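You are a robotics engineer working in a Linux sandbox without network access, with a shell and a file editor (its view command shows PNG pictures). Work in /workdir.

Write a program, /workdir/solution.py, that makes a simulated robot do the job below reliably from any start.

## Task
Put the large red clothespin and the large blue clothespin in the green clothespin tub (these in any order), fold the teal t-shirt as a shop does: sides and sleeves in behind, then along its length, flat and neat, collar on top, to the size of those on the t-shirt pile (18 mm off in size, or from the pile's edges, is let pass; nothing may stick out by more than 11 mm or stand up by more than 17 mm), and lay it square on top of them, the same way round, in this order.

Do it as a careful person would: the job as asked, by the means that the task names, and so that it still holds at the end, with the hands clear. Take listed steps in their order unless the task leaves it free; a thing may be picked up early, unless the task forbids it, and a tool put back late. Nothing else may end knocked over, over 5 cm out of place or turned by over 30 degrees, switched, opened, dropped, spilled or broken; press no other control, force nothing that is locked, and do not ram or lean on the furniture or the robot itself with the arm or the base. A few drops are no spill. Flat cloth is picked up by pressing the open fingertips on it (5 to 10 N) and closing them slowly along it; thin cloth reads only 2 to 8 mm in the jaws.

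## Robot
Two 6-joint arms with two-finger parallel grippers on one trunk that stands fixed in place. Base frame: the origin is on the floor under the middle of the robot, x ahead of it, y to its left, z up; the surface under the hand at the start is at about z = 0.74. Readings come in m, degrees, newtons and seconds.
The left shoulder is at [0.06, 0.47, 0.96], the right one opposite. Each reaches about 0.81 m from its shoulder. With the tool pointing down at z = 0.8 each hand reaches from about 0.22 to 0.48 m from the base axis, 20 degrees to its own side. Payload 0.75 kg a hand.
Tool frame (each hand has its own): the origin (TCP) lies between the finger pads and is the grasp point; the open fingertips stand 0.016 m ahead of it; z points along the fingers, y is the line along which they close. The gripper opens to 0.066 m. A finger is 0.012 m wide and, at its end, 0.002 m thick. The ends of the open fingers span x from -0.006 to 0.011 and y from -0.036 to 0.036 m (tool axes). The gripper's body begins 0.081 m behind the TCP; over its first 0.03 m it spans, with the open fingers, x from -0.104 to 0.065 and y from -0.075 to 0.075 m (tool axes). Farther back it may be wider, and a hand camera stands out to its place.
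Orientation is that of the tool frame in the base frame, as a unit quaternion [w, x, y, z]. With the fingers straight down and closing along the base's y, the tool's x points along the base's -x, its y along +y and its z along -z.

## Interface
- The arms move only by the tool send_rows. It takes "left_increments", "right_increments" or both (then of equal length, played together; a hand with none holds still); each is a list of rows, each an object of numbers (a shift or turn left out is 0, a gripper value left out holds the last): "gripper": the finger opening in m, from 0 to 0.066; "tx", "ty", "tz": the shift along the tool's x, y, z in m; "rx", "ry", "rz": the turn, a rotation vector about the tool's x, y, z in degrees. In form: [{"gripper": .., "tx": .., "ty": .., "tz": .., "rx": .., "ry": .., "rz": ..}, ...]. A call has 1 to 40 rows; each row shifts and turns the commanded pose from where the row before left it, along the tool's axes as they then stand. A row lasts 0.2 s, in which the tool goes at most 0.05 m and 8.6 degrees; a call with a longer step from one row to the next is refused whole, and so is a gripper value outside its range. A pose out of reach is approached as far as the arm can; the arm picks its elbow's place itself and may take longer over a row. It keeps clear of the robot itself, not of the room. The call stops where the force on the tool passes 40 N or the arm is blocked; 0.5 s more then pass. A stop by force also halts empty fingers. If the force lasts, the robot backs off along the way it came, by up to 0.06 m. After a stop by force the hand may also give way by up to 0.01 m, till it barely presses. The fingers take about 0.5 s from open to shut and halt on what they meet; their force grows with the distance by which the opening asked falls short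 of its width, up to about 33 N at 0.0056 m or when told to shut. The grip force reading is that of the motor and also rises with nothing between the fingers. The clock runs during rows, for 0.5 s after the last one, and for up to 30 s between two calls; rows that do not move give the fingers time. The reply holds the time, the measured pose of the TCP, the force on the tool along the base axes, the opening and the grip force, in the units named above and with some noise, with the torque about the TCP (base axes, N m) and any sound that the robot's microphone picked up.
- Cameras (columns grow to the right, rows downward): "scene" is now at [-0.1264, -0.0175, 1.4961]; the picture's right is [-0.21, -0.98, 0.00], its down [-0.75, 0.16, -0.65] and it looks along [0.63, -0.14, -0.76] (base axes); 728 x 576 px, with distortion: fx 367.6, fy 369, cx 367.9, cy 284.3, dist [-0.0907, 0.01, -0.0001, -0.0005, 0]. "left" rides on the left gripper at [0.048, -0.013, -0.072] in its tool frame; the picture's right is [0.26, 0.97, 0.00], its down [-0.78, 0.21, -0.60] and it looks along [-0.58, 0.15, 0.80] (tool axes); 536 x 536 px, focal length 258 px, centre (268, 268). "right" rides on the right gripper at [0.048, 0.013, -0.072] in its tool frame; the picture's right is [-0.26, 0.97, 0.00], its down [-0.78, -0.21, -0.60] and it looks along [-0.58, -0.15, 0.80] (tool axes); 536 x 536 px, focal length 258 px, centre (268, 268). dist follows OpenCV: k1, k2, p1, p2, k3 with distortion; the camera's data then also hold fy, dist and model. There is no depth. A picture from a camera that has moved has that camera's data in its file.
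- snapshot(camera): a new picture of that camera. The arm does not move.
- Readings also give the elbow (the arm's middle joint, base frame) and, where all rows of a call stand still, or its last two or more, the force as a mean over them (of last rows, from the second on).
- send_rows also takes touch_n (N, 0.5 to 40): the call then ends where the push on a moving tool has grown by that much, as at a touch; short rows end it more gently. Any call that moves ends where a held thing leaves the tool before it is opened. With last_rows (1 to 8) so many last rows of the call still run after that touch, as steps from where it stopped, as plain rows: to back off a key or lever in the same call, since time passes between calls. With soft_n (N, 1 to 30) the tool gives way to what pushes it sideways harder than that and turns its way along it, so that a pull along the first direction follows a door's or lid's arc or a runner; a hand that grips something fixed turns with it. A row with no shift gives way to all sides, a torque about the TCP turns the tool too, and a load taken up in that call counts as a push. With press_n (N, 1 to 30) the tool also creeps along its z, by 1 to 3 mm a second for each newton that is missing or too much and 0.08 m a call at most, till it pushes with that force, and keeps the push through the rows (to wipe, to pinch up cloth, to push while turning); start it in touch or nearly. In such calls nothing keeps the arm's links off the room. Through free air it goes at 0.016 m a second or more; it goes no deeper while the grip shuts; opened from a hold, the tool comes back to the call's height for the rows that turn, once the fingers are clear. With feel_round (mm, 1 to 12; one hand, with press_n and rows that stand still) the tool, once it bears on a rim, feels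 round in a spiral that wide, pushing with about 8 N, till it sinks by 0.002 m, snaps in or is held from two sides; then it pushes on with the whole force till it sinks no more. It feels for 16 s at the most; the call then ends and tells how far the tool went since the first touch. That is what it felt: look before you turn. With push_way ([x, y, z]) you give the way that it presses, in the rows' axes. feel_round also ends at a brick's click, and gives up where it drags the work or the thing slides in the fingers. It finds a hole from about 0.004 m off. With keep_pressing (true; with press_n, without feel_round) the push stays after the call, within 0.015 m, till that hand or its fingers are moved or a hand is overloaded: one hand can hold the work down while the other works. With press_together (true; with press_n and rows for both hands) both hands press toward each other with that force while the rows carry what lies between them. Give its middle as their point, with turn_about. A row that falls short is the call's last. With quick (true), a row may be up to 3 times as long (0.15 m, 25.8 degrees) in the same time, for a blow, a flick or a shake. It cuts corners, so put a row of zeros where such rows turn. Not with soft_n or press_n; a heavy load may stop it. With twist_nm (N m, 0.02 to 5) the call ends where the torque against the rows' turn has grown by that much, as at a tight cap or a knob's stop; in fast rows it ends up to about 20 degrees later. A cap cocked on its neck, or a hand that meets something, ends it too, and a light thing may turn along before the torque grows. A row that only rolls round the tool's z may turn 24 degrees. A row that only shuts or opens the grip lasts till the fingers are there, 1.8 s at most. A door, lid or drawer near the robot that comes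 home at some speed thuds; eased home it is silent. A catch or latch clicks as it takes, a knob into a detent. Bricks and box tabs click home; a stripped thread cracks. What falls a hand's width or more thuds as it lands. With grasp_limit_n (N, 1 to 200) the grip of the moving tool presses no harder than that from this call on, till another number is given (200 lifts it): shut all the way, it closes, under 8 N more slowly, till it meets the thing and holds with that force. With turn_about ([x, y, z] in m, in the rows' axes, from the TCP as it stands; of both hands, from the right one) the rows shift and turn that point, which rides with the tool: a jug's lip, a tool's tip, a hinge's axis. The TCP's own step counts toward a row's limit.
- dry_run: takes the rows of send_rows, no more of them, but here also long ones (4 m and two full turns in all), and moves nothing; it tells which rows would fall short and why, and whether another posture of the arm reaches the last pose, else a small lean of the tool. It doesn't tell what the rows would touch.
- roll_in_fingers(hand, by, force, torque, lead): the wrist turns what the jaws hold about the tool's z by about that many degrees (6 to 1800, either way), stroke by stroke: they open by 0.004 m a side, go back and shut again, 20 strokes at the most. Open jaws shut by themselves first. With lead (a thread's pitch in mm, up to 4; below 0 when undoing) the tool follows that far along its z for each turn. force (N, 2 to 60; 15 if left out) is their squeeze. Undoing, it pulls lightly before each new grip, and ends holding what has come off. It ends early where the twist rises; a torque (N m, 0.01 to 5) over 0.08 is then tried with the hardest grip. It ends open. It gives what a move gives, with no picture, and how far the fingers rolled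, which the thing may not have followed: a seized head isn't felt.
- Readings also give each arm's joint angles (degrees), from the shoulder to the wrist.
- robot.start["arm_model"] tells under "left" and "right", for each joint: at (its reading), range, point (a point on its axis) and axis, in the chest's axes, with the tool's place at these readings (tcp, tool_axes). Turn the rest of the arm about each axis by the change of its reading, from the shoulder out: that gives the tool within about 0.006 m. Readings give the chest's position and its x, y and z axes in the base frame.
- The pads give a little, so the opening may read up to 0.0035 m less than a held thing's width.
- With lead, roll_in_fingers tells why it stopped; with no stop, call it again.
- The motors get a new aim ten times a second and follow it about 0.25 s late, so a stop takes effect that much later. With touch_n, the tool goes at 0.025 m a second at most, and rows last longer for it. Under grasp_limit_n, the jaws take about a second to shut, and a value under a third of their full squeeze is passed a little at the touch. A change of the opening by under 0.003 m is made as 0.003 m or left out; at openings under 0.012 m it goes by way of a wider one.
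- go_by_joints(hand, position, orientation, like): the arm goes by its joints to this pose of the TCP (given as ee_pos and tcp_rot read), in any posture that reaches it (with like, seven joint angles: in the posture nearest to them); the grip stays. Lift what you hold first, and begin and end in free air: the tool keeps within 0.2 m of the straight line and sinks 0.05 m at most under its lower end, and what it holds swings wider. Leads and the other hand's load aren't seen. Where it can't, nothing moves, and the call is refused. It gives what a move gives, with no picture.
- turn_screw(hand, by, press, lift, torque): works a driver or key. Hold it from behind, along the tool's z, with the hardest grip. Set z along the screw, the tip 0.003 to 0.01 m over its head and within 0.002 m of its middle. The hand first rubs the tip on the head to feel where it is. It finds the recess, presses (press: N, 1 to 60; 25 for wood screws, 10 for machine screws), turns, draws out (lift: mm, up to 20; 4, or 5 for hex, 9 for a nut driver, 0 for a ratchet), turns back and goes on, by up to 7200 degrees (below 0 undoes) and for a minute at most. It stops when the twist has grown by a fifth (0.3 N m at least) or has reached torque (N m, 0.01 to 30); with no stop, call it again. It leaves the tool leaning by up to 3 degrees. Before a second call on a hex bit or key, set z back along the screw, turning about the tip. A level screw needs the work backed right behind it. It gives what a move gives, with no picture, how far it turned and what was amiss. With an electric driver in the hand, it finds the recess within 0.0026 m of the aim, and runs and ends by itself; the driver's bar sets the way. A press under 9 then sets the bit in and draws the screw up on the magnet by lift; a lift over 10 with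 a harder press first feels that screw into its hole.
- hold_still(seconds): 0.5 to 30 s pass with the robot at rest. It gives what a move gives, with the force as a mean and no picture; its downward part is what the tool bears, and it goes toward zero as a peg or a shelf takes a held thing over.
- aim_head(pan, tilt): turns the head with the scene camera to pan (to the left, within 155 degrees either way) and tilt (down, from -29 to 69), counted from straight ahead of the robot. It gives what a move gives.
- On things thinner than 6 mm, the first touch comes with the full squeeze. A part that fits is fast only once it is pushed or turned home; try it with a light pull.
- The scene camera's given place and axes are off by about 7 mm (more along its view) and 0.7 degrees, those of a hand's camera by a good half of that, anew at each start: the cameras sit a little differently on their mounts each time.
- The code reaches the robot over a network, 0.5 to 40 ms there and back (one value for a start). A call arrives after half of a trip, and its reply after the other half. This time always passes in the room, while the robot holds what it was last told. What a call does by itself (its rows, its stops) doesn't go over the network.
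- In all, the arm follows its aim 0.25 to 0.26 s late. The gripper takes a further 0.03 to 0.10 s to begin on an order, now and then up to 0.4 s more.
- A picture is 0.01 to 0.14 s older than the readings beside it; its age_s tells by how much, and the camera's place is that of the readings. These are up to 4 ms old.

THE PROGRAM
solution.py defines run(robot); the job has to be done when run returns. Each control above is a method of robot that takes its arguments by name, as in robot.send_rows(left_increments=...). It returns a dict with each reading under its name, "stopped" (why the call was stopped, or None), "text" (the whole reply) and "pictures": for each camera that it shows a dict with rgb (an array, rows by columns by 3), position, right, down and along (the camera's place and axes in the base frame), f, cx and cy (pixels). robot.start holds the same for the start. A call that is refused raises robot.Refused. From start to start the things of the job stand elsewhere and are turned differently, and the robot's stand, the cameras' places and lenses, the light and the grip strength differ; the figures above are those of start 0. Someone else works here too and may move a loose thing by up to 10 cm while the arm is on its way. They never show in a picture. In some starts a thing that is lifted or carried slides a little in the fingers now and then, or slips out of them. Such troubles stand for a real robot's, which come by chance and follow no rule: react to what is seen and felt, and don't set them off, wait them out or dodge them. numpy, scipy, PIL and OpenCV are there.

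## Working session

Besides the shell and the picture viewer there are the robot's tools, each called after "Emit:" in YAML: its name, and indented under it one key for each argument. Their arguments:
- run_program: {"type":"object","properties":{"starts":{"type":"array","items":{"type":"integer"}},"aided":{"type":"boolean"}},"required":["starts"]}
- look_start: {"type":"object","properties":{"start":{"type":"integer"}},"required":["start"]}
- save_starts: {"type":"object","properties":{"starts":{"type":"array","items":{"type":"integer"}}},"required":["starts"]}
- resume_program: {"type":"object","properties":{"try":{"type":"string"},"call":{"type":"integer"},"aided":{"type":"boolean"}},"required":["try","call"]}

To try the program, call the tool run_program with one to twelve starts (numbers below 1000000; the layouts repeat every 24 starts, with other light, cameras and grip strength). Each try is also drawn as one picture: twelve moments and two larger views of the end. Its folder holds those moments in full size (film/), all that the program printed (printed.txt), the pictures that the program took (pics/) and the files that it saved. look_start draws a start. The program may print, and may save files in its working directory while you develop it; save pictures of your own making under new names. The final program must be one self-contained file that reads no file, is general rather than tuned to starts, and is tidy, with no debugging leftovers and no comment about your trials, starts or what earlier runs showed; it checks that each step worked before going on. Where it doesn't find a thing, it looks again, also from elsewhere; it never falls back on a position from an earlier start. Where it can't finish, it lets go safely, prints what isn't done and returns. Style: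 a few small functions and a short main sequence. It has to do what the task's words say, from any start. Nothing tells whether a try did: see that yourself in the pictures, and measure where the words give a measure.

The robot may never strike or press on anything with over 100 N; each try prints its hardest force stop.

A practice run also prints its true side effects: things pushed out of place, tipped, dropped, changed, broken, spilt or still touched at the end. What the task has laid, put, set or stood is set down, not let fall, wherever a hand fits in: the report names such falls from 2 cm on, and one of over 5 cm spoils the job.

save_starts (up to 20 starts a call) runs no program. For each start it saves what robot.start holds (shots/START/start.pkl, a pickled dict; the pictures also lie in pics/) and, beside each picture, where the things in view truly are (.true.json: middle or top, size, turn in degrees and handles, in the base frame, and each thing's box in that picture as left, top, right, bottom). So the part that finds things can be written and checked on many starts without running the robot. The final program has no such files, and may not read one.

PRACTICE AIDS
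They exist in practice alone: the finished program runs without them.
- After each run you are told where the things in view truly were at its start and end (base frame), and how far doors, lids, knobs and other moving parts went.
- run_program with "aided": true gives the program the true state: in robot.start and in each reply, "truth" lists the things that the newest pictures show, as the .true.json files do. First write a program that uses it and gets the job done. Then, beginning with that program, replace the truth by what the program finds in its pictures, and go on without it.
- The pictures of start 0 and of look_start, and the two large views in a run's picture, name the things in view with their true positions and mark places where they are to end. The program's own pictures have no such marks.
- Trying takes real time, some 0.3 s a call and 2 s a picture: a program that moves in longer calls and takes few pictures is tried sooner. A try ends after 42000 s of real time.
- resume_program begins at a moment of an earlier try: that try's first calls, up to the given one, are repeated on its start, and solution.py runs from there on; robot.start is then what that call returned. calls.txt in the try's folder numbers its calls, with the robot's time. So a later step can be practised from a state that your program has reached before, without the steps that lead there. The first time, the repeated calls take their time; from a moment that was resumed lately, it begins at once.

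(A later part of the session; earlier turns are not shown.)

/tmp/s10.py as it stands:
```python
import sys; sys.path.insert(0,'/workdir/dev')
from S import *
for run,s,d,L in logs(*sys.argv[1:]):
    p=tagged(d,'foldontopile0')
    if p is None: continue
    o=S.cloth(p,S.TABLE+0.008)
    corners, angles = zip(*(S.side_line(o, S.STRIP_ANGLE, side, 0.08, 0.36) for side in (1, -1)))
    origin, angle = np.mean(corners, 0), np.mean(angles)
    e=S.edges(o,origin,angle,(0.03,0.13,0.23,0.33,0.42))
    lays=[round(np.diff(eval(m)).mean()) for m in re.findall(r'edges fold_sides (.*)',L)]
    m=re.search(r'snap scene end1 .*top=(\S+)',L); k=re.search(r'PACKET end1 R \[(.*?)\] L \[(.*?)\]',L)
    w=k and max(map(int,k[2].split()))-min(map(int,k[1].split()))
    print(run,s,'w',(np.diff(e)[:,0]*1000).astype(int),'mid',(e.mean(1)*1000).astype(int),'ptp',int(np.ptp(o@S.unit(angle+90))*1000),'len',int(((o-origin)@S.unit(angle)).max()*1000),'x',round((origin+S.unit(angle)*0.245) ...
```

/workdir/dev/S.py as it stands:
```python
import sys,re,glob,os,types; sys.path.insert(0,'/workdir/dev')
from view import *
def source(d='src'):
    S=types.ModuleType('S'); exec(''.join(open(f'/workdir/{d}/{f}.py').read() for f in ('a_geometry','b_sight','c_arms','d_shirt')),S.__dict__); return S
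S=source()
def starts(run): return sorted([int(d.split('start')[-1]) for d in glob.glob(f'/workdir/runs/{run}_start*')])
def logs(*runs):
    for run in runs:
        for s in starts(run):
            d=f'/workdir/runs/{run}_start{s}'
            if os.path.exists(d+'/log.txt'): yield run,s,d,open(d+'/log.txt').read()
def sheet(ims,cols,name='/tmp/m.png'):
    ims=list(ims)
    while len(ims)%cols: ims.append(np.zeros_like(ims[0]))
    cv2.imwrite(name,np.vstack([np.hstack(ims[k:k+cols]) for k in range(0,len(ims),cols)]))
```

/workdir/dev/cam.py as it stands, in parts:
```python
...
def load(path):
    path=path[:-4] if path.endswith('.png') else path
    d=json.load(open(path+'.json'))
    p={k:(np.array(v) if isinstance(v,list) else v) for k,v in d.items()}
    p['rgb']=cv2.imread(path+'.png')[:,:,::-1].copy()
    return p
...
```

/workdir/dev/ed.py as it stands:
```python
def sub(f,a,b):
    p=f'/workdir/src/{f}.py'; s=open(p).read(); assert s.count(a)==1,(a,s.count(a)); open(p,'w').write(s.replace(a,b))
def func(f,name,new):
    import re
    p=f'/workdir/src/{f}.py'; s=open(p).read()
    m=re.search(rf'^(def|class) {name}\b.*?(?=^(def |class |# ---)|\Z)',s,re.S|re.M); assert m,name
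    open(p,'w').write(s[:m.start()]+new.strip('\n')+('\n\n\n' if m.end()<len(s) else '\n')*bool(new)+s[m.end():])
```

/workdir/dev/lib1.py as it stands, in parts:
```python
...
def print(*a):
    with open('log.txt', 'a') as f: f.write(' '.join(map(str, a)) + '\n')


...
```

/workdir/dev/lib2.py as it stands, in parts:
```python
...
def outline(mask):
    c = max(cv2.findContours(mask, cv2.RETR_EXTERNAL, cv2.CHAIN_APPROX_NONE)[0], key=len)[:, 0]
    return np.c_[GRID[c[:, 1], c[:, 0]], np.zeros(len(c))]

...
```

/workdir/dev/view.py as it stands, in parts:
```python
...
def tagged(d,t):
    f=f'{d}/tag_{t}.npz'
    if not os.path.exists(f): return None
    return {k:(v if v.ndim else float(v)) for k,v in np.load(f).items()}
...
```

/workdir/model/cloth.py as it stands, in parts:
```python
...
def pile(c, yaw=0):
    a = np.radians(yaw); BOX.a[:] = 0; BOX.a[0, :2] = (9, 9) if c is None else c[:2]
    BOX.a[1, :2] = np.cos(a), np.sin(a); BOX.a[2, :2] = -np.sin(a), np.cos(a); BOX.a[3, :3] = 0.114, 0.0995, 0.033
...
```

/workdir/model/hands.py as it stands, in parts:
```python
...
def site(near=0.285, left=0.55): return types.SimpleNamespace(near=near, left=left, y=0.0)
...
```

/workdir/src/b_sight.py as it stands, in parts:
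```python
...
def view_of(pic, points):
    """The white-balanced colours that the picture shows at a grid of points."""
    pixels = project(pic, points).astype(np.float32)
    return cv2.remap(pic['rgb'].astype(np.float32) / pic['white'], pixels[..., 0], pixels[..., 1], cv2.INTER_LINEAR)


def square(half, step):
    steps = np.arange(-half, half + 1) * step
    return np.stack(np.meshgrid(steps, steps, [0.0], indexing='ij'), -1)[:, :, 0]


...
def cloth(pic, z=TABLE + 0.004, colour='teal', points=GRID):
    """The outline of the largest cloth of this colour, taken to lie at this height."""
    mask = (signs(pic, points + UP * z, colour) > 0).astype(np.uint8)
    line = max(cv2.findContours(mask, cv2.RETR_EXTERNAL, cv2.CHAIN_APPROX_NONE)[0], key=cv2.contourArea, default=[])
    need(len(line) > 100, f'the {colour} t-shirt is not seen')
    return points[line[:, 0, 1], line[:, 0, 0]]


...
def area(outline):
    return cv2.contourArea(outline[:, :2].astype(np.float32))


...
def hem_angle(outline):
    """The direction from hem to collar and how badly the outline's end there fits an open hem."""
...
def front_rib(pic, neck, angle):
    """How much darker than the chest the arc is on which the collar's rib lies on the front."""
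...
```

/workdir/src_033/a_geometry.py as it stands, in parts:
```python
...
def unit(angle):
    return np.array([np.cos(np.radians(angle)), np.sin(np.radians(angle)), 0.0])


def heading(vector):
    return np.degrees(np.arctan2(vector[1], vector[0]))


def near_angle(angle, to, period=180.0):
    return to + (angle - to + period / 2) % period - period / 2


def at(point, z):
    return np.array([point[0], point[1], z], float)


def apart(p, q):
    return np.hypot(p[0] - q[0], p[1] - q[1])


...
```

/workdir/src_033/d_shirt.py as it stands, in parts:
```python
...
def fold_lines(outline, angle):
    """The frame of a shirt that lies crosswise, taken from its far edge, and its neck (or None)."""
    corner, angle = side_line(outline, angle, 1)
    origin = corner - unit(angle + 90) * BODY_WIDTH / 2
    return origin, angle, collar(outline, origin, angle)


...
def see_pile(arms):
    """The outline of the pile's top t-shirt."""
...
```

```bash
cd /workdir; cat > /tmp/pb.py <<'E'
import sys; sys.path.insert(0,'/workdir/dev')
from S import *
rows=[]
for run,s,d,L in logs(*sys.argv[1:]):
    home=re.search(r"PILE seepile0 (\{.*)",L)
    if not home: continue
    home=eval(home[1])
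    for blk in re.split(r'>> put_pile_back',L)[1:]:
        blk=re.split(r'>> (?:spread|carry_tub|lay_by|turn_over|fold_sides)',blk)[0]
        P=re.findall(r">> push_pile (.*)\n(?:(?!>> push_pile).*\n)*?   PILE \w+ (\{.*)\n<< box (.*)",blk)
        if not P: continue
        txt=''
        for a,t,b in P:
            a,b=eval(a),eval(b); u=S.unit(b[1]); e=(np.array(b[0])-a[1][0])
            txt+=f" | {a[0][1]:.0f}>{a[1][1]:.0f}({b[1]:.0f}) d={S.apart(a[0][0],a[1][0])*1000:.0f} h={S.heading(np.array(a[1][0])-a[0][0])+90:.0f} e={e@u*1000:.0f},{e@S.unit(b[1]+90)*1000:.0f}"
        t=eval(t)
        err=[np.round((np.array(t[k][0])-home[k][0])[:2]*1000).astype(int).tolist() for k in t if k in home]
        rows.append((s%24,run,s,home['orange'][0][:2],a[2],err,txt))
for r in sorted(rows): print(*r)
E
python3 /tmp/pb.py 027 028 029 030 031 032 033
```

```text
0 028 0 [0.491, -0.525] 15 [[-4, 5], [-4, 3]]  | 27>22(20) d=169 h=24 e=0,13 | 20>-1(-2) d=168 h=10 e=-4,8
0 028 0 [0.491, -0.525] 22 [[-7, 4], [-5, -1]]  | 25>25(24) d=170 h=25 e=10,-10 | 24>-1(-4) d=151 h=7 e=-5,-9
1 028 1 [0.503, -0.539] 15 [[-8, -3], [-7, -8]]  | 15>11(4) d=178 h=13 e=-14,9 | 4>31(24) d=173 h=25 e=-11,-0
1 028 1 [0.503, -0.539] 22 [[-7, -6], [-5, -13]]  | 15>11(7) d=174 h=13 e=-9,-9 | 7>31(26) d=151 h=26 e=-16,-13
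2 027 2 [0.484, -0.687] 22 [[-6, 19], [-3, 13]]  | 19>2(3) d=255 h=11 e=7,3 | 3>4(6) d=119 h=4 e=0,10 | 6>16(19) d=109 h=10 e=6,13
2 029 26 [0.484, -0.687] 22 [[-9, 3], [-9, -3]]  | 19>2(-6) d=254 h=10 e=5,12 | -6>9(1) d=123 h=1 e=0,13 | 1>16(9) d=116 h=12 e=-5,16
3 028 3 [0.424, -0.512] 15 [[4, 11], [4, 8]]  | 24>-7(-7) d=160 h=8 e=-8,7 | -7>13(13) d=141 h=5 e=5,9
4 028 4 [0.432, -0.504] 15 [[-5, 17], [-5, 12]]  | 18>-3(-7) d=152 h=8 e=-13,15 | -7>8(3) d=144 h=6 e=-7,21 | 3>8(3) d=22 h=21 e=-7,21 | 3>8(3) d=22 h=21 e=-7,20 | 3>8(3) d=22 h=22 e=-7,20
4 028 4 [0.432, -0.504] 22 [[18, 21], [14, 25]]  | 20>-3(-16) d=157 h=8 e=-23,9 | -16>8(0) d=147 h=9 e=-5,26 | 0>8(4) d=26 h=11 e=1,16
4 030 4 [0.432, -0.504] 22 [[-1, 2], [0, -4]]  | 17>-3(-11) d=157 h=7 e=-19,22 | -11>7(0) d=156 h=7 e=-7,14
4 033 124 [0.432, -0.504] 15 [[2, 7], [2, 2]]  | 18>-3(-7) d=155 h=7 e=-10,13 | -7>8(4) d=144 h=5 e=-0,8
4 033 124 [0.432, -0.504] 22 [[-6, -6], [-5, -12]]  | 17>-2(-15) d=158 h=7 e=-14,20 | -15>8(-5) d=155 h=5 e=-12,12
5 028 5 [0.502, -0.489] 15 [[-10, 7], [-9, 3]]  | 27>28(24) d=144 h=27 e=-6,6 | 24>10(7) d=147 h=22 e=-9,9
5 028 5 [0.502, -0.489] 22 [[-11, -3], [-8, -7]]  | 24>26(23) d=145 h=25 e=-7,1 | 23>10(0) d=139 h=21 e=-5,10
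5 033 125 [0.502, -0.488] 22 [[-5, 0], [-4, -4]]  | 26>27(25) d=146 h=26 e=7,6 | 25>11(11) d=148 h=16 e=1,7
6 028 6 [0.531, -0.591] 15 [[-19, 6], [-3, 10]]  | 28>33(31) d=174 h=30 e=6,6 | 31>33(30) d=96 h=31 e=-3,6 | 30>23(18) d=128 h=41 e=-16,13
6 029 6 [0.531, -0.591] 22 [[-8, 5], [-7, 0]]  | 19>17(11) d=203 h=18 e=-2,5 | 11>24(21) d=100 h=18 e=2,8 | 21>23(22) d=101 h=22 e=-2,8
6 030 6 [0.531, -0.591] 22 [[-10, 7], [-9, 3]]  | 19>19(10) d=201 h=19 e=-4,3 | 10>22(13) d=190 h=21 e=-8,8
6 033 126 [0.531, -0.591] 15 [[-5, 15], [0, 16]]  | 15>22(16) d=196 h=18 e=-9,10 | 16>30(25) d=97 h=23 e=-1,12 | 25>23(18) d=109 h=27 e=-2,16
7 029 31 [0.572, -0.578] 22 [[-26, 11], [-26, 4]]  | 18>31(25) d=195 h=25 e=-3,9 | 25>29(23) d=102 h=26 e=-10,11 | 23>16(12) d=111 h=27 e=-19,16
7 030 7 [0.572, -0.578] 22 [[-13, -1], [-14, -7]]  | 18>31(28) d=200 h=24 e=-1,9 | 28>25(24) d=104 h=27 e=-4,13 | 24>16(15) d=115 h=23 e=-9,13
8 027 8 [0.466, -0.619] 22 [[-1, 14], [-3, 8]]  | 16>14(17) d=217 h=15 e=2,-2 | 17>-6(-3) d=184 h=2 e=1,6
8 029 32 [0.466, -0.619] 22 [[-11, 0], [-12, -5]]  | 18>11(8) d=221 h=15 e=-5,-5 | 8>-7(-10) d=182 h=3 e=-7,-4
8 033 128 [0.466, -0.619] 22 [[-12, 12], [-15, 8]]  | 15>9(6) d=214 h=12 e=-6,6 | 6>-8(-10) d=184 h=2 e=-14,9
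9 027 9 [0.366, -0.667] 22 [[9, 10], [9, 2]]  | 22>-10(-7) d=245 h=6 e=9,2 | -7>-19(-17) d=112 h=-13 e=1,10 | -17>-11(-9) d=108 h=-16 e=11,13
9 029 33 [0.366, -0.667] 22 [[7, 4], [7, -3]]  | 23>-12(-13) d=249 h=5 e=1,3 | -13>-15(-16) d=114 h=-14 e=2,8 | -16>-11(-13) d=106 h=-15 e=5,10
10 028 10 [0.388, -0.455] 15 [[-9, 2], [-9, -1]]  | 17>-29(-32) d=134 h=-6 e=-16,-1 | -32>18(13) d=117 h=2 e=-9,5
10 028 10 [0.388, -0.455] 22 [[-8, -2], [-5, -7]]  | 17>-31(-42) d=127 h=-7 e=5,-3 | -42>18(16) d=100 h=-7 e=-12,-3
11 027 11 [0.425, -0.617] 22 [[16, 11], [17, 7]]  | 23>-5(3) d=211 h=9 e=-8,12 | 3>6(16) d=186 h=3 e=13,6
11 029 35 [0.425, -0.617] 22 [[15, 2], [16, -4]]  | 21>-3(0) d=216 h=9 e=-8,-1 | 0>7(6) d=178 h=4 e=3,3
11 030 35 [0.425, -0.617] 22 [[11, -1], [12, -5]]  | 21>-5(-1) d=216 h=8 e=-7,-7 | -1>6(9) d=172 h=2 e=4,-6
11 033 131 [0.425, -0.617] 22 [[12, 3], [14, -2]]  | 23>-3(0) d=206 h=10 e=0,-1 | 0>7(7) d=171 h=2 e=12,1
12 027 12 [0.392, -0.465] 22 [[16, 5], [18, 0]]  | 24>-4(-3) d=136 h=10 e=5,-2 | -3>8(10) d=111 h=-2 e=20,4
12 029 36 [0.392, -0.465] 22 [[-9, -4], [-7, -5]]  | 23>-14(-22) d=138 h=4 e=-21,-1 | -22>7(3) d=121 h=5 e=-7,2
13 027 13 [0.413, -0.352] 22 [[-22, 12], [-19, 11]]  | 12>-29(-35) d=147 h=-6 e=-25,-4
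13 030 13 [0.413, -0.352] 22 [[-19, 15], [-19, 11]]  | 13>-28(-34) d=147 h=-9 e=-22,-3
14 027 14 [0.453, -0.384] 22 [[2, 0], [6, -3]]  | 22>27(22) d=170 h=19 e=1,-3
14 033 134 [0.453, -0.384] 22 [[3, -4], [6, -7]]  | 20>27(24) d=161 h=21 e=8,-6
16 028 16 [0.381, -0.544] 15 [[-8, 4], [-13, -4]]  | 16>-21(-28) d=178 h=-3 e=-26,9 | -28>6(0) d=166 h=-0 e=-7,2
16 033 136 [0.382, -0.543] 22 [[-16, -9], [-21, -18]]  | 15>-23(-30) d=171 h=-4 e=-1,-0 | -30>6(-4) d=143 h=-9 e=-10,-6
17 028 17 [0.443, -0.53] 15 [[-7, 7], [-8, 1]]  | 17>6(0) d=175 h=11 e=-10,5 | 0>0(-5) d=152 h=6 e=-8,8
17 028 17 [0.443, -0.53] 22 [[-15, -4], [-14, -12]]  | 18>3(-9) d=173 h=10 e=-1,2 | -9>0(-13) d=147 h=1 e=-12,-2
17 029 41 [0.443, -0.53] 22 [[-11, -6], [-12, -13]]  | 16>2(0) d=175 h=9 e=-5,-2 | 0>0(-2) d=143 h=2 e=-6,-2
17 030 17 [0.443, -0.53] 22 [[-9, -2], [-9, -9]]  | 18>3(0) d=175 h=10 e=1,-5 | 0>1(-4) d=142 h=1 e=-4,-2
18 027 18 [0.373, -0.708] 22 [[-3, 7], [-2, 3]]  | 21>-6(-16) d=253 h=8 e=-4,10 | -16>-12(-23) d=122 h=-14 e=-0,14 | -23>-25(-36) d=123 h=-19 e=-9,14
18 029 42 [0.373, -0.708] 22 [[0, 13], [-1, 7]]  | 18>-8(-8) d=247 h=5 e=-5,4 | -8>-17(-18) d=115 h=-13 e=-4,6 | -18>-26(-27) d=110 h=-20 e=-6,12
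18 033 138 [0.373, -0.708] 22 [[3, 4], [2, -1]]  | 21>-8(-6) d=262 h=7 e=-10,-1 | -6>-16(-15) d=119 h=-11 e=0,0 | -15>-26(-24) d=106 h=-22 e=-2,1
19 027 19 [0.498, -0.674] 22 [[-8, 4], [-9, -5]]  | 18>8(0) d=255 h=13 e=-9,-1 | 0>16(10) d=118 h=8 e=-2,4 | 10>8(4) d=105 h=13 e=-13,8
20 027 20 [0.439, -0.568] 22 [[-2, -8], [-2, -12]]  | 20>16(16) d=198 h=18 e=2,-15 | 16>-27(-26) d=160 h=-10 e=2,-16
20 029 44 [0.439, -0.568] 22 [[9, 0], [8, -3]]  | 21>15(14) d=200 h=18 e=-6,-3 | 14>-27(-27) d=170 h=-6 e=6,2
20 030 20 [0.439, -0.568] 22 [[4, -7], [4, -10]]  | 20>15(18) d=197 h=18 e=2,-7 | 18>-27(-21) d=168 h=-9 e=10,-18
20 030 44 [0.439, -0.568] 22 [[-11, 1], [-8, 1]]  | 22>17(12) d=193 h=19 e=3,6 | 12>-27(-30) d=176 h=-7 e=-7,-8
20 033 140 [0.439, -0.568] 22 [[-12, 26], [-12, 24]]  | 21>12(7) d=185 h=16 e=-6,13 | 7>-27(-30) d=172 h=-6 e=-25,12
21 027 21 [0.624, -0.509] 22 [[-13, 9], [-18, 2]]  | 17>33(39) d=160 h=25 e=-3,9 | 39>-3(-4) d=174 h=30 e=-20,16
21 029 45 [0.624, -0.508] 22 [[-12, 1], [-15, -3]]  | 18>33(44) d=160 h=26 e=2,-7 | 44>-3(4) d=156 h=25 e=-14,1
21 030 45 [0.624, -0.508] 22 [[-7, -7], [-9, -5]]  | 18>33(39) d=170 h=26 e=1,-6 | 39>-3(-2) d=163 h=23 e=-5,-8
21 033 141 [0.624, -0.509] 15 [[-39, 10], [-39, 6]]  | 17>33(30) d=161 h=25 e=8,8 | 30>-2(-5) d=178 h=28 e=-42,5
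21 033 141 [0.624, -0.509] 22 [[-57, 8], [-57, 0]]  | 19>33(32) d=152 h=26 e=-4,-7 | 32>-2(-2) d=167 h=38 e=-55,-2
22 027 22 [0.437, -0.642] 22 [[5, 13], [5, 11]]  | 21>0(-6) d=225 h=11 e=-21,12 | -6>11(7) d=111 h=3 e=3,18 | 7>-1(-5) d=110 h=4 e=-7,24 | -5>-1(-5) d=25 h=11 e=-7,23 | -5>-1(-5) d=25 h=12 e=-7,23
22 029 46 [0.437, -0.642] 22 [[5, 5], [6, -1]]  | 20>-2(-6) d=244 h=9 e=-10,4 | -6>4(2) d=114 h=-1 e=2,7 | 2>0(-2) d=100 h=1 e=-0,7
22 030 22 [0.437, -0.642] 22 [[4, 7], [6, 5]]  | 20>1(0) d=229 h=10 e=-20,16 | 0>10(8) d=113 h=5 e=6,13 | 8>0(0) d=108 h=2 e=-5,16
22 030 46 [0.437, -0.642] 22 [[1, -5], [2, -10]]  | 21>-1(-12) d=235 h=10 e=-13,13 | -12>9(0) d=116 h=-2 e=2,11 | 0>0(-4) d=106 h=3 e=-7,5
22 033 142 [0.437, -0.642] 22 [[-1, 6], [2, 1]]  | 21>4(6) d=228 h=13 e=3,10 | 6>-2(0) d=111 h=2 e=-2,20 | 0>0(0) d=111 h=0 e=3,8
23 028 23 [0.492, -0.496] 15 [[-15, 8], [-14, 4]]  | 23>23(20) d=158 h=23 e=-3,15 | 20>3(1) d=159 h=14 e=-15,11
23 028 23 [0.492, -0.496] 22 [[-17, 6], [-15, 4]]  | 23>27(21) d=154 h=25 e=1,2 | 21>3(0) d=146 h=14 e=-16,-1
```

```bash
cd /workdir/dev; cat > /tmp/e1.py <<'E'
from ed import sub, func
func('b_sight','box','''
def box(outline, about=0):
    """Middle and yaw of the rectangle round a folded shirt whose collar points about this way."""
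    middle, _, angle = cv2.minAreaRect(outline[:, :2].astype(np.float32))
    return at(middle, 0), near_angle(angle, about, 90)
''')
sub('d_shirt','(yaw + goal[1]) / 2, -33, 33)','(yaw + goal[1]) / 2, -33, 46)')
sub('d_shirt','''        site.pile = box(see_pile(arms))
        short''','''        site.pile = box(see_pile(arms), (yaw + 2 * stage[1]) / 3)
        short''')
sub('d_shirt','site.near + 0.115','site.near + 0.088')
sub('d_shirt','site.pile, site.covered = box(see_pile(arms)), False','site.pile, site.covered = box(see_pile(arms), site.pile[1]), False')
E
PYTHONPATH=. python3 /tmp/e1.py; cd ..; python3 /tmp/s10.py 031 032 033; grep -n 'edges fold_sides\|fold_lines\|>> fold_sides\|MISS\|strip_of' runs/033_start126/log.txt | cut -c1-200; ls runs/033_start126 | grep 'layout\|foldsides\|foldonto'
```

```text
031 48 w [185 186 194 193 197] mid [2 0 0 1 3] ptp 201 len 483 x 0.43 [189, 192] 0.809 226
031 52 w [193 194 194 191 180] mid [3 0 0 0 7] ptp 198 len 480 x 0.429 [192] 0.815 231
031 54 w [186 183 190 189 188] mid [5 0 0 0 1] ptp 199 len 488 x 0.421 [192] 0.817 220
031 55 w [203 195 195 193 184] mid [0 0 0 0 7] ptp 205 len 472 x 0.459 [196] 0.818 215
031 59 w [194 191 195 197 197] mid [2 0 0 0 2] ptp 199 len 483 x 0.426 [196] 0.827 226
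031 60 w [206 195 192 189 190] mid [1 0 0 0 1] ptp 207 len 486 x 0.435 [190, 190, 192] 0.819 208
031 61 w [195 192 195 198 197] mid [1 0 0 0 3] ptp 204 len 480 x 0.441 [186, 190, 196] 0.81 231
031 65 w [195 193 191 191 191] mid [1 0 0 0 3] ptp 199 len 485 x 0.426 [192] 0.811 227
031 68 w [202 197 199 193 187] mid [ 1  0 -1  0  4] ptp 204 len 480 x 0.444 [187, 189, 199] 0.812 223
031 69 w [215 208 195 212 232] mid [11  2 -4  8 21] ptp 240 len 484 x 0.528 [179, 182, 188, 194] 0.823 289
031 70 w [194 188 191 188 182] mid [ 2  1 -1  1  5] ptp 197 len 480 x 0.445 [190] 0.814 220
031 71 w [195 189 192 192 193] mid [1 0 0 1 1] ptp 200 len 485 x 0.427 [194] 0.813 214
032 73 w [186 188 190 192 193] mid [3 0 0 0 4] ptp 199 len 484 x 0.423 [192] 0.81 229
032 76 w [199 198 198 194 193] mid [5 0 0 1 4] ptp 207 len 492 x 0.42 [198] 0.815 233
032 82 w [199 197 192 197 201] mid [ 4  0 -1  0  3] ptp 208 len 492 x 0.419 [194] 0.818 220
032 83 w [192 195 200 201 193] mid [3 0 0 0 0] ptp 203 len 491 x 0.425 [200] 0.814 243
032 87 w [192 189 195 194 195] mid [6 0 0 1 4] ptp 205 len 482 x 0.423 [196] 0.817 217
032 91 w [209 196 193 191 192] mid [5 0 0 0 2] ptp 212 len 482 x 0.466 [184, 188, 192] 0.812 217
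032 92 w [193 190 193 192 191] mid [2 0 0 1 3] ptp 199 len 483 x 0.432 [193] 0.818 236
032 93 w [206 197 189 200 209] mid [13  1 -2  3  6] ptp 215 len 479 x 0.512 [184, 188, 188, 187] 0.819 212
032 94 w [195 194 197 193 188] mid [2 0 0 0 5] ptp 200 len 494 x 0.431 [196] 0.812 240
032 107 w [198 200 197 192 189] mid [0 0 0 0 5] ptp 202 len 482 x 0.41 [207, 196] 0.812 232
032 117 w [195 195 190 193 198] mid [ 6  0 -3  2  9] ptp 207 len 492 x 0.511 [189, 190, 191] 0.843 235
033 124 w [196 192 196 195 195] mid [ 4  0 -1  0  4] ptp 204 len 486 x 0.425 [196, 192] 0.813 235
033 125 w [197 196 198 193 192] mid [6 0 0 1 2] ptp 208 len 481 x 0.42 [198] 0.811 217
033 126 w [192 192 191 192 194] mid [ 5  0 -1  1  3] ptp 201 len 488 x 0.421 [192, 181, 178, 175, 186] 0.811 206
033 128 w [195 195 196 191 186] mid [1 0 0 0 3] ptp 200 len 485 x 0.426 [194] 0.813 219
033 131 w [186 186 193 188 188] mid [0 0 0 0 3] ptp 195 len 484 x 0.424 [190] 0.811 215
033 134 w [199 197 196 192 187] mid [1 0 0 0 3] ptp 200 len 483 x 0.425 [198, 198] 0.812 208
033 136 w [190 189 192 191 188] mid [1 0 0 1 5] ptp 201 len 489 x 0.422 [194] 0.812 212
033 138 w [202 198 198 195 190] mid [ 2  0 -1  1  3] ptp 221 len 492 x 0.421 [196] 0.812 217
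033 140 w [191 188 195 193 191] mid [0 0 0 0 2] ptp 199 len 475 x 0.426 [195] 0.812 228
033 141 w [229 207 194 191 184] mid [-2  0  0  0  0] ptp 230 len 486 x 0.456 [195, 194] 0.819 240
033 142 w [196 195 191 186 187] mid [2 0 0 0 1] ptp 199 len 476 x 0.431 [188, 186, 190] 0.812 219
143:<< fold_lines [[0.41, 0.218, 0.0], -89.021, [0.453, -0.265, 0.0]]
145:>> fold_sides ['S', 'pic']
147:<< fold_lines [[0.41, 0.218, 0.0], -89.021, [0.453, -0.265, 0.0]]
165:   edges fold_sides [[-88, 104], [-84, 107]]
172:   edges strip_of [[-96, 95], [-95, 95]]
173:<< strip_of ['[..]', -74.299, [0.42, 0.124, 0.0]]
262:MISS lay_on_pile the t-shirt hangs over the side of the pile
320:MISS pinch the fingers caught no cloth
321:MISS spread the fingers caught no cloth
415:<< fold_lines [[0.4, 0.214, 0.0], -88.165, [0.419, -0.254, 0.0]]
417:>> fold_sides ['S', 'pic']
419:<< fold_lines [[0.4, 0.214, 0.0], -88.165, [0.419, -0.254, 0.0]]
441:   edges fold_sides [[-102, 80], [-92, 88]]
447:   edges fold_sides [[-101, 79], [-89, 88]]
453:   edges fold_sides [[-91, 83], [-82, 94]]
459:   edges fold_sides [[-104, 85], [-89, 94]]
466:MISS strip_of the sides are not folded in
tag_foldontopile0.npz
tag_foldontopile1.npz
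tag_foldsides0.npz
tag_foldsides1.npz
tag_foldsides2.npz
tag_foldsides3.npz
tag_foldsides4.npz
tag_layout0.npz
tag_layout1.npz
tag_layout2.npz
tag_layout3.npz
tag_layout4.npz
tag_layout5.npz
tag_layout6.npz
tag_layout7.npz
tag_layout8.npz
tag_layout9.npz
```

```bash
cd /workdir; sed -n 415,466p runs/033_start126/log.txt | grep -v '!!' | cut -c1-150; COLS=4 python3 dev/view.py 033 126 layout8,layout9,foldsides1,foldsides2,foldsides3,foldsides4,foldontopile1,foldsides0 0.2 0.85 -0.35 0.45 0.0018 0.745
```

```text
<< fold_lines [[0.4, 0.214, 0.0], -88.165, [0.419, -0.254, 0.0]]
<< front_rib 0.089
>> fold_sides ['S', 'pic']
<< hem_angle [-87, 0.003]
<< fold_lines [[0.4, 0.214, 0.0], -88.165, [0.419, -0.254, 0.0]]
>> pinch ['pic', {'left': [0.492, 0.202, 0.0], 'right': [0.506, -0.225, 0.0]}, {'left': -88.165, 'right': 91.835}, 0.003]
#213 t=449.2 r=4616 l [0.491 0.202 0.785] [-88   0   0] err=[0 2 2] F=[-7.3, 4.8, 1.5] w=0.0412
#213 t=449.2 r=4616 r [ 0.506 -0.221  0.788] [91  0  1] err=[0 2 5] F=[-2.3, -1.4, 2.4] w=0.0409
#214 snap left takefarfoldL1 
<< offset [-0.0, 0.002, -0.0]
#215 snap right takefarfoldR1 
<< offset [-0.0, 0.003, -0.0]
#216 t=451.3 r=4642 l [0.502 0.196 0.757] [-88   2  -1] err=[10 -5 15] F=[3.1, -1.6, 14.3] w=0.0026
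#216 t=451.3 r=4642 r [ 0.512 -0.214  0.758] [92  1  1] err=[ 6  8 18] F=[-8.5, -5.0, 16.5] w=0.0061
#217 t=452.4 r=4661 l [0.493 0.202 0.772] [-88  -1   0] err=[  1   1 -12] F=[8.9, -5.3, -3.7] w=0.0487
#218 t=454.5 r=4694 l [0.502 0.194 0.757] [-88   2  -1] err=[11 -7 21] F=[-6.8, 2.8, 18.5] w=0.0026
#219 t=455.6 r=4712 l [0.492 0.202 0.773] [-88  -1   0] err=[  0   1 -11] F=[8.7, -5.9, -4.2] w=0.0563
#220 t=457.8 r=4744 l [0.504 0.19  0.757] [-88   3  -2] err=[ 12 -11  28] F=[-9.3, 5.3, 25.6] w=0.0026
<< pinch {'left': [0.492, 0.203, 0.0], 'right': [0.506, -0.223, 0.0]}
#221 t=459.5 r=4773 l [0.455 0.21  0.892] [-88  -1   0] err=[ 3  1 -8] F=[9.3, -5.3, -2.1] w=0.0023
#221 t=459.5 r=4773 r [ 0.466 -0.23   0.892] [92 -1  0] err=[ 0  1 -8] F=[4.9, 2.1, -3.1] w=0.0029
#222 t=468.0 r=4915 l [0.38  0.358 0.81 ] [-76   0   0] err=[-66 -18  42] F=[-6.1, 0.3, 2.2] w=0.0023
#222 t=468.0 r=4915 r [ 0.485 -0.062  0.812] [104   0   1] err=[-67 -10  44] F=[-13.5, -12.0, 0.4] w=0.0026
#223 t=469.3 r=4937 l [0.443 0.372 0.768] [-76   0  -1] err=[-3 -4 -1] F=[-7.8, 0.7, 2.6] w=0.0023
#223 t=469.3 r=4937 r [ 0.548 -0.045  0.768] [104  12  11] err=[-5  6  0] F=[-6.9, -5.5, 1.1] w=0.0029
#224 snap scene foldsides1 own=[[0.331, 0.331, 0.742], [0.422, 0.361, 0.742], [0.388, -0.013, 0.747], [0.52, 0.03, 0.741]] neck=[0.489, -0.09, 0.742] 
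   edges fold_sides [[-102, 80], [-92, 88]]
#225 t=478.0 r=5067 l [0.363 0.354 0.831] [-76   0   0] err=[-86 -23  63] F=[-7.6, 1.3, 1.7] w=0.0023
#225 t=478.0 r=5067 r [ 0.467 -0.067  0.833] [104   0   1] err=[-88 -16  65] F=[-12.3, -9.7, 0.0] w=0.0026
#226 t=479.8 r=5095 l [0.448 0.373 0.768] [-76   0  -1] err=[-1 -4  0] F=[-7.6, 1.2, 2.6] w=0.0023
#226 t=479.8 r=5095 r [ 0.55  -0.046  0.768] [104  13  11] err=[-6  5  0] F=[-13.6, -10.7, 3.3] w=0.0026
#227 snap scene foldsides2 own=[[0.354, 0.332, 0.742], [0.435, 0.373, 0.742], [0.388, -0.012, 0.748], [0.529, 0.026, 0.741]] neck=[0.491, -0.091, 0.74
   edges fold_sides [[-101, 79], [-89, 88]]
#228 t=488.5 r=5213 l [0.361 0.354 0.834] [-76   0  -1] err=[-90 -24  66] F=[-6.3, 2.1, 0.1] w=0.0023
#228 t=488.5 r=5213 r [ 0.465 -0.069  0.838] [104   0   0] err=[-93 -19  70] F=[-11.7, -10.4, 0.1] w=0.0026
#229 t=490.3 r=5242 l [0.45  0.372 0.767] [-76   0  -1] err=[-1 -5 -1] F=[-7.6, 0.4, 3.0] w=0.0023
#229 t=490.3 r=5242 r [ 0.554 -0.044  0.769] [104  14  12] err=[-4  5  1] F=[-6.9, -5.1, 3.1] w=0.0026
#230 snap scene foldsides3 own=[[0.351, 0.33, 0.742], [0.447, 0.374, 0.741], [0.393, -0.012, 0.75], [0.532, 0.024, 0.741]] neck=[0.497, -0.089, 0.744]
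   edges fold_sides [[-91, 83], [-82, 94]]
#231 t=499.0 r=5384 l [0.362 0.355 0.834] [-76   0  -1] err=[-89 -22  66] F=[-7.5, 1.4, 1.4] w=0.0023
#231 t=499.0 r=5384 r [ 0.467 -0.067  0.837] [104   0   0] err=[-91 -17  69] F=[-11.2, -9.9, -0.4] w=0.0026
#232 t=500.8 r=5419 l [0.451 0.374 0.768] [-76   0   0] err=[ 0 -3  0] F=[-7.3, 0.4, 1.9] w=0.0023
#232 t=500.8 r=5419 r [ 0.555 -0.043  0.769] [104  14  13] err=[-3  7  1] F=[-11.3, -8.4, 3.3] w=0.0026
#233 snap scene foldsides4 own=[[0.344, 0.328, 0.742], [0.451, 0.375, 0.741], [0.393, -0.012, 0.749], [0.534, 0.025, 0.741]] neck=[0.498, -0.088, 0.74
   edges fold_sides [[-104, 85], [-89, 94]]
#234 t=501.8 r=5439 l [0.452 0.374 0.769] [-76   0  -1] err=[ 0 -3 -2] F=[-5.4, 1.2, 0.9] w=0.0217
#234 t=501.8 r=5439 r [ 0.556 -0.043  0.769] [104  14  13] err=[-2  7 -2] F=[-3.4, -1.9, 0.4] w=0.0223
#235 t=505.8 r=5457 l [0.332 0.498 0.995] [-1  0 -1] err=[ 2 -2 -5] F=[4.0, 0.5, -1.6] w=0.0217
#235 t=505.8 r=5457 r [ 0.332 -0.498  0.997] [1 0 1] err=[ 2  2 -3] F=[6.3, 0.3, 1.1] w=0.0223
#236 snap scene foldontopile1 own=[[0.344, 0.328, 0.742], [0.448, 0.375, 0.741], [0.394, -0.012, 0.749], [0.535, 0.025, 0.741]] neck=[0.496, -0.091, 0
   PILE foldontopile1 {'orange': [[0.526, -0.576, 0.771], -72.0, 0, [0.761, 0.781]], 'yellow': [[0.539, -0.565, 0.75], -72.0, 0, [0.738, 0.762]]}
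MISS strip_of the sides are not folded in
```

View /tmp/m.png

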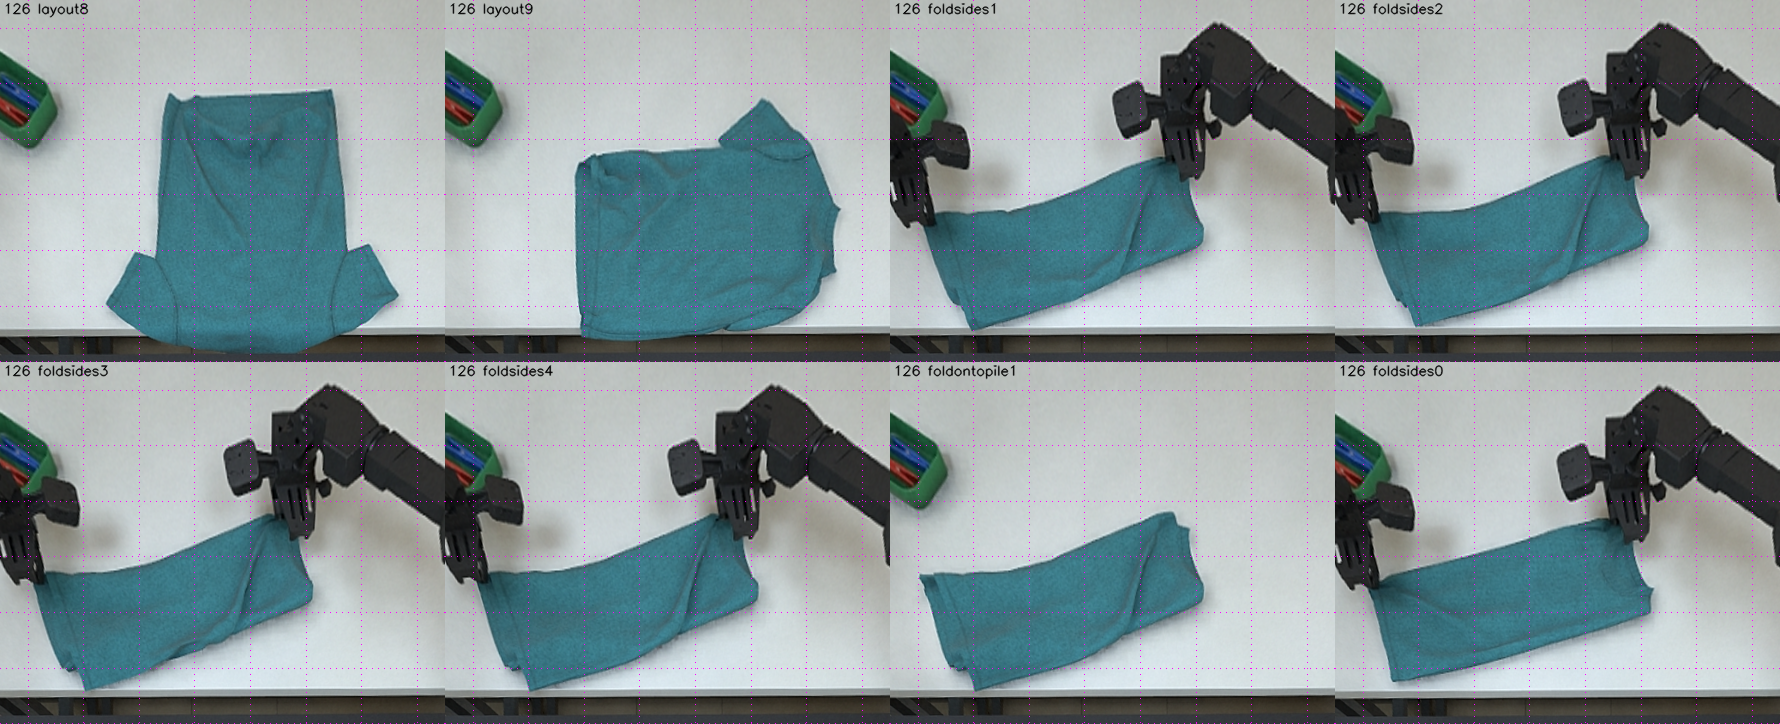

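```bash
cd /workdir; grep 'snap scene layout[349]' runs/033_start126/log.txt | cut -c1-220; cat > /tmp/fr.py <<'E'
import sys; sys.path.insert(0,'/workdir/dev')
from S import *
R=[]
for run,s,d,L in logs(*sys.argv[1:]):
    for m in re.finditer(r'snap scene (layout\d+) own=(\[.*?\]\]) neck=(\[.*?\]).*\n(?:(?!#).*\n)*?<< front_rib (.*)',L):
        o,n=np.array(eval(m[2])),np.array(eval(m[3]))
        R.append((float(m[4]),int(np.sign(o[1,0]-o[0,0])),int(np.sign(o[2,0]-o[3,0])),run,s,m[1]))
for k in (1,-1): 
    r=sorted(x for x in R if x[1]==k); print(k,len(r),r[:4],r[-4:])
E
python3 /tmp/fr.py 025 026 027 028 029 030 031 032 033; COLS=3 python3 dev/view.py 033 126 layout9,foldontopile1,foldontopile0 0.25 0.7 -0.32 0.13 0.0008 0.745
```

```text
#79 snap scene layout3 own=[[0.574, 0.222, 0.749], [0.259, 0.183, 0.719], [0.279, -0.15, 0.741], [0.679, -0.113, 0.751]] neck=[0.451, -0.257, 0.742] open=0.89 top=0.77  [ 0.004 -0.017  0.   ]
#158 snap scene layout4 own=[[0.433, 0.218, 0.743], [0.421, 0.187, 0.744], [0.421, 0.069, 0.747], [0.447, 0.232, 0.792]] neck=[0.482, 0.111, 0.778] open=0.16 top=0.834  [ 0.004 -0.017  0.   ]
#212 snap scene layout9 own=[[0.265, 0.207, 0.748], [0.547, 0.201, 0.759], [0.665, -0.132, 0.742], [0.321, -0.095, 0.741]] neck=[0.42, -0.245, 0.742] open=0.83 top=0.773  [ 0.007 -0.019  0.   ]
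1 25 [(-0.006, 1, 1, '030', 0, 'layout4'), (-0.004, 1, 1, '030', 0, 'layout6'), (-0.0, 1, 1, '027', 21, 'layout4'), (0.002, 1, 1, '029', 45, 'layout4')] [(0.029, 1, 1, '028', 15, 'layout13'), (0.033, 1, 1, '027', 20, 'layout9'), (0.038, 1, 1, '026', 17, 'layout19'), (0.089, 1, 1, '033', 126, 'layout9')]
-1 124 [(0.029, -1, -1, '030', 0, 'layout5'), (0.03, -1, -1, '027', 20, 'layout10'), (0.036, -1, -1, '026', 7, 'layout11'), (0.043, -1, -1, '027', 20, 'layout8')] [(0.096, -1, -1, '031', 71, 'layout3'), (0.097, -1, -1, '030', 4, 'layout3'), (0.099, -1, -1, '030', 7, 'layout3'), (0.121, -1, -1, '031', 69, 'layout3')]
```

View /tmp/m.png

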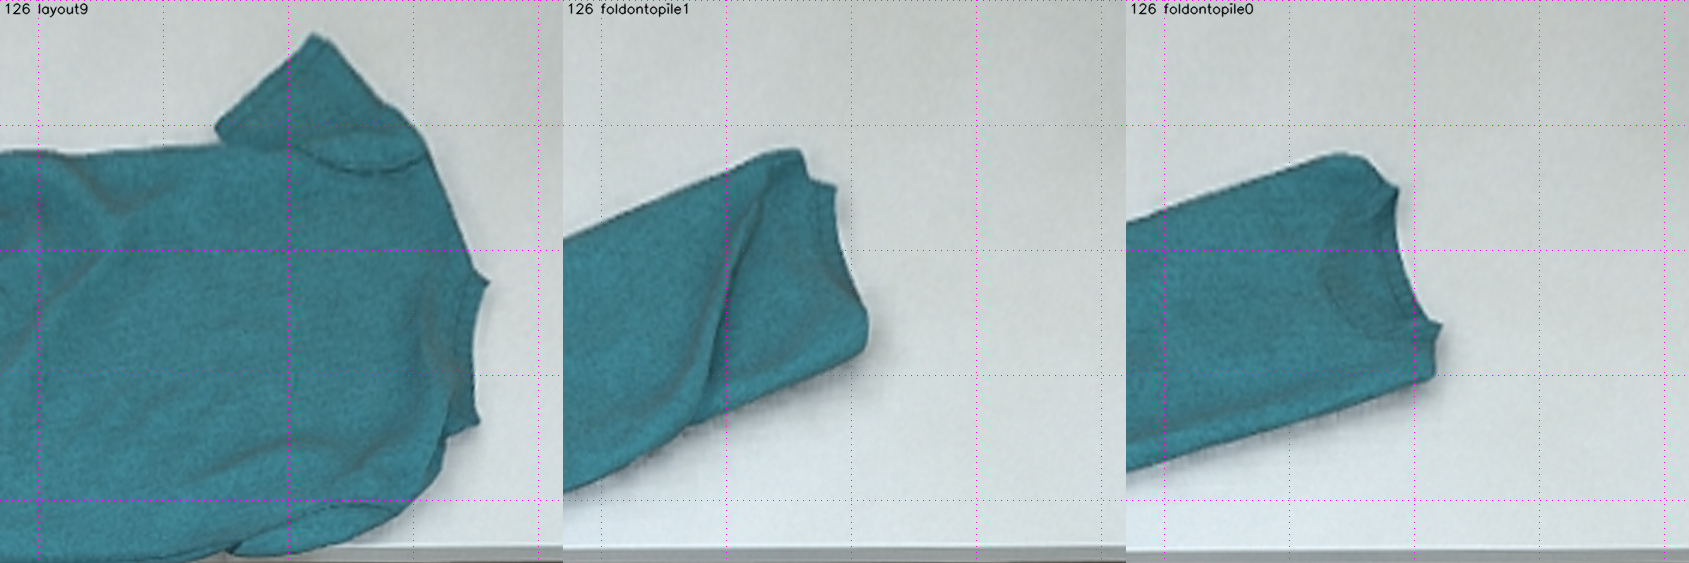

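```bash
cd /workdir; cat > /tmp/fr2.py <<'E'
import sys,pickle; sys.path.insert(0,'/workdir/dev')
from S import *
R=[]
runs=sorted({d.split('/')[-1][:3] for d in glob.glob('/workdir/runs/*')})
for run,s,d,L in logs(*runs):
    for m in re.finditer(r'snap scene (layout\d+) own=(\[.*?\]\]) neck=(\[.*?\])',L):
        o,n=np.array(eval(m[2])),np.array(eval(m[3]))
        hem=(o[0]+o[1])/2
        if S.apart(hem,n)<0.4 or S.apart(o[0],o[1])<0.22 or abs(S.heading(n-hem)+90)>35: continue
        try:
            p=tagged(d,m[1]); out=S.cloth(p); a,mis=S.hem_angle(out)
            if not(mis<0.013 and abs(a+90)<30 and S.area(out)>0.12): continue
            origin,axis,neck=S.fold_lines(out,a)
        except Exception as e: continue
        if neck is None: continue
        R.append(dict(front=o[1,0]<o[0,0],p=p,neck=neck,axis=axis,name=f'{run} {s} {m[1]}',out=out,origin=origin))
print(len(R),sum(r['front'] for r in R))
pickle.dump(R,open('/tmp/rib.pkl','wb'))
E
time python3 /tmp/fr2.py; cat > /tmp/fr3.py <<'E'
import sys,pickle; sys.path.insert(0,'/workdir/dev')
from S import *
R=pickle.load(open('/tmp/rib.pkl','rb'))
for r in R: r['s']=S.front_rib(r['p'],r['neck'],r['axis'])
F=sorted([r for r in R if r['front']],key=lambda r:r['s']); B=sorted([r for r in R if not r['front']],key=lambda r:-r['s'])
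ims=[]
for r in F[:16]+F[60:68]+B[:16]:
    c=S.square(110,0.001); pts=S.at(r['neck'],0.745)+(-c[...,:1]-0.05)*S.unit(r['axis'])+c[...,1:2]*S.unit(r['axis']-90)
    g=S.view_of(r['p'],pts)[...,1]; g=g/np.median(g[120:]); im=np.uint8(np.dstack([np.clip((g-1)*500+140,0,255)]*3)).copy()
    cv2.putText(im,f"{r['name']} {r['s']:.3f}",(2,14),0,0.42,(0,0,255) if r['front'] else (255,0,0),1); ims.append(im)
sheet(ims,8)
E
python3 /tmp/fr3.py
```

```text
212 158
real	0m16.970s
user	0m13.243s
sys	0m4.406s
```

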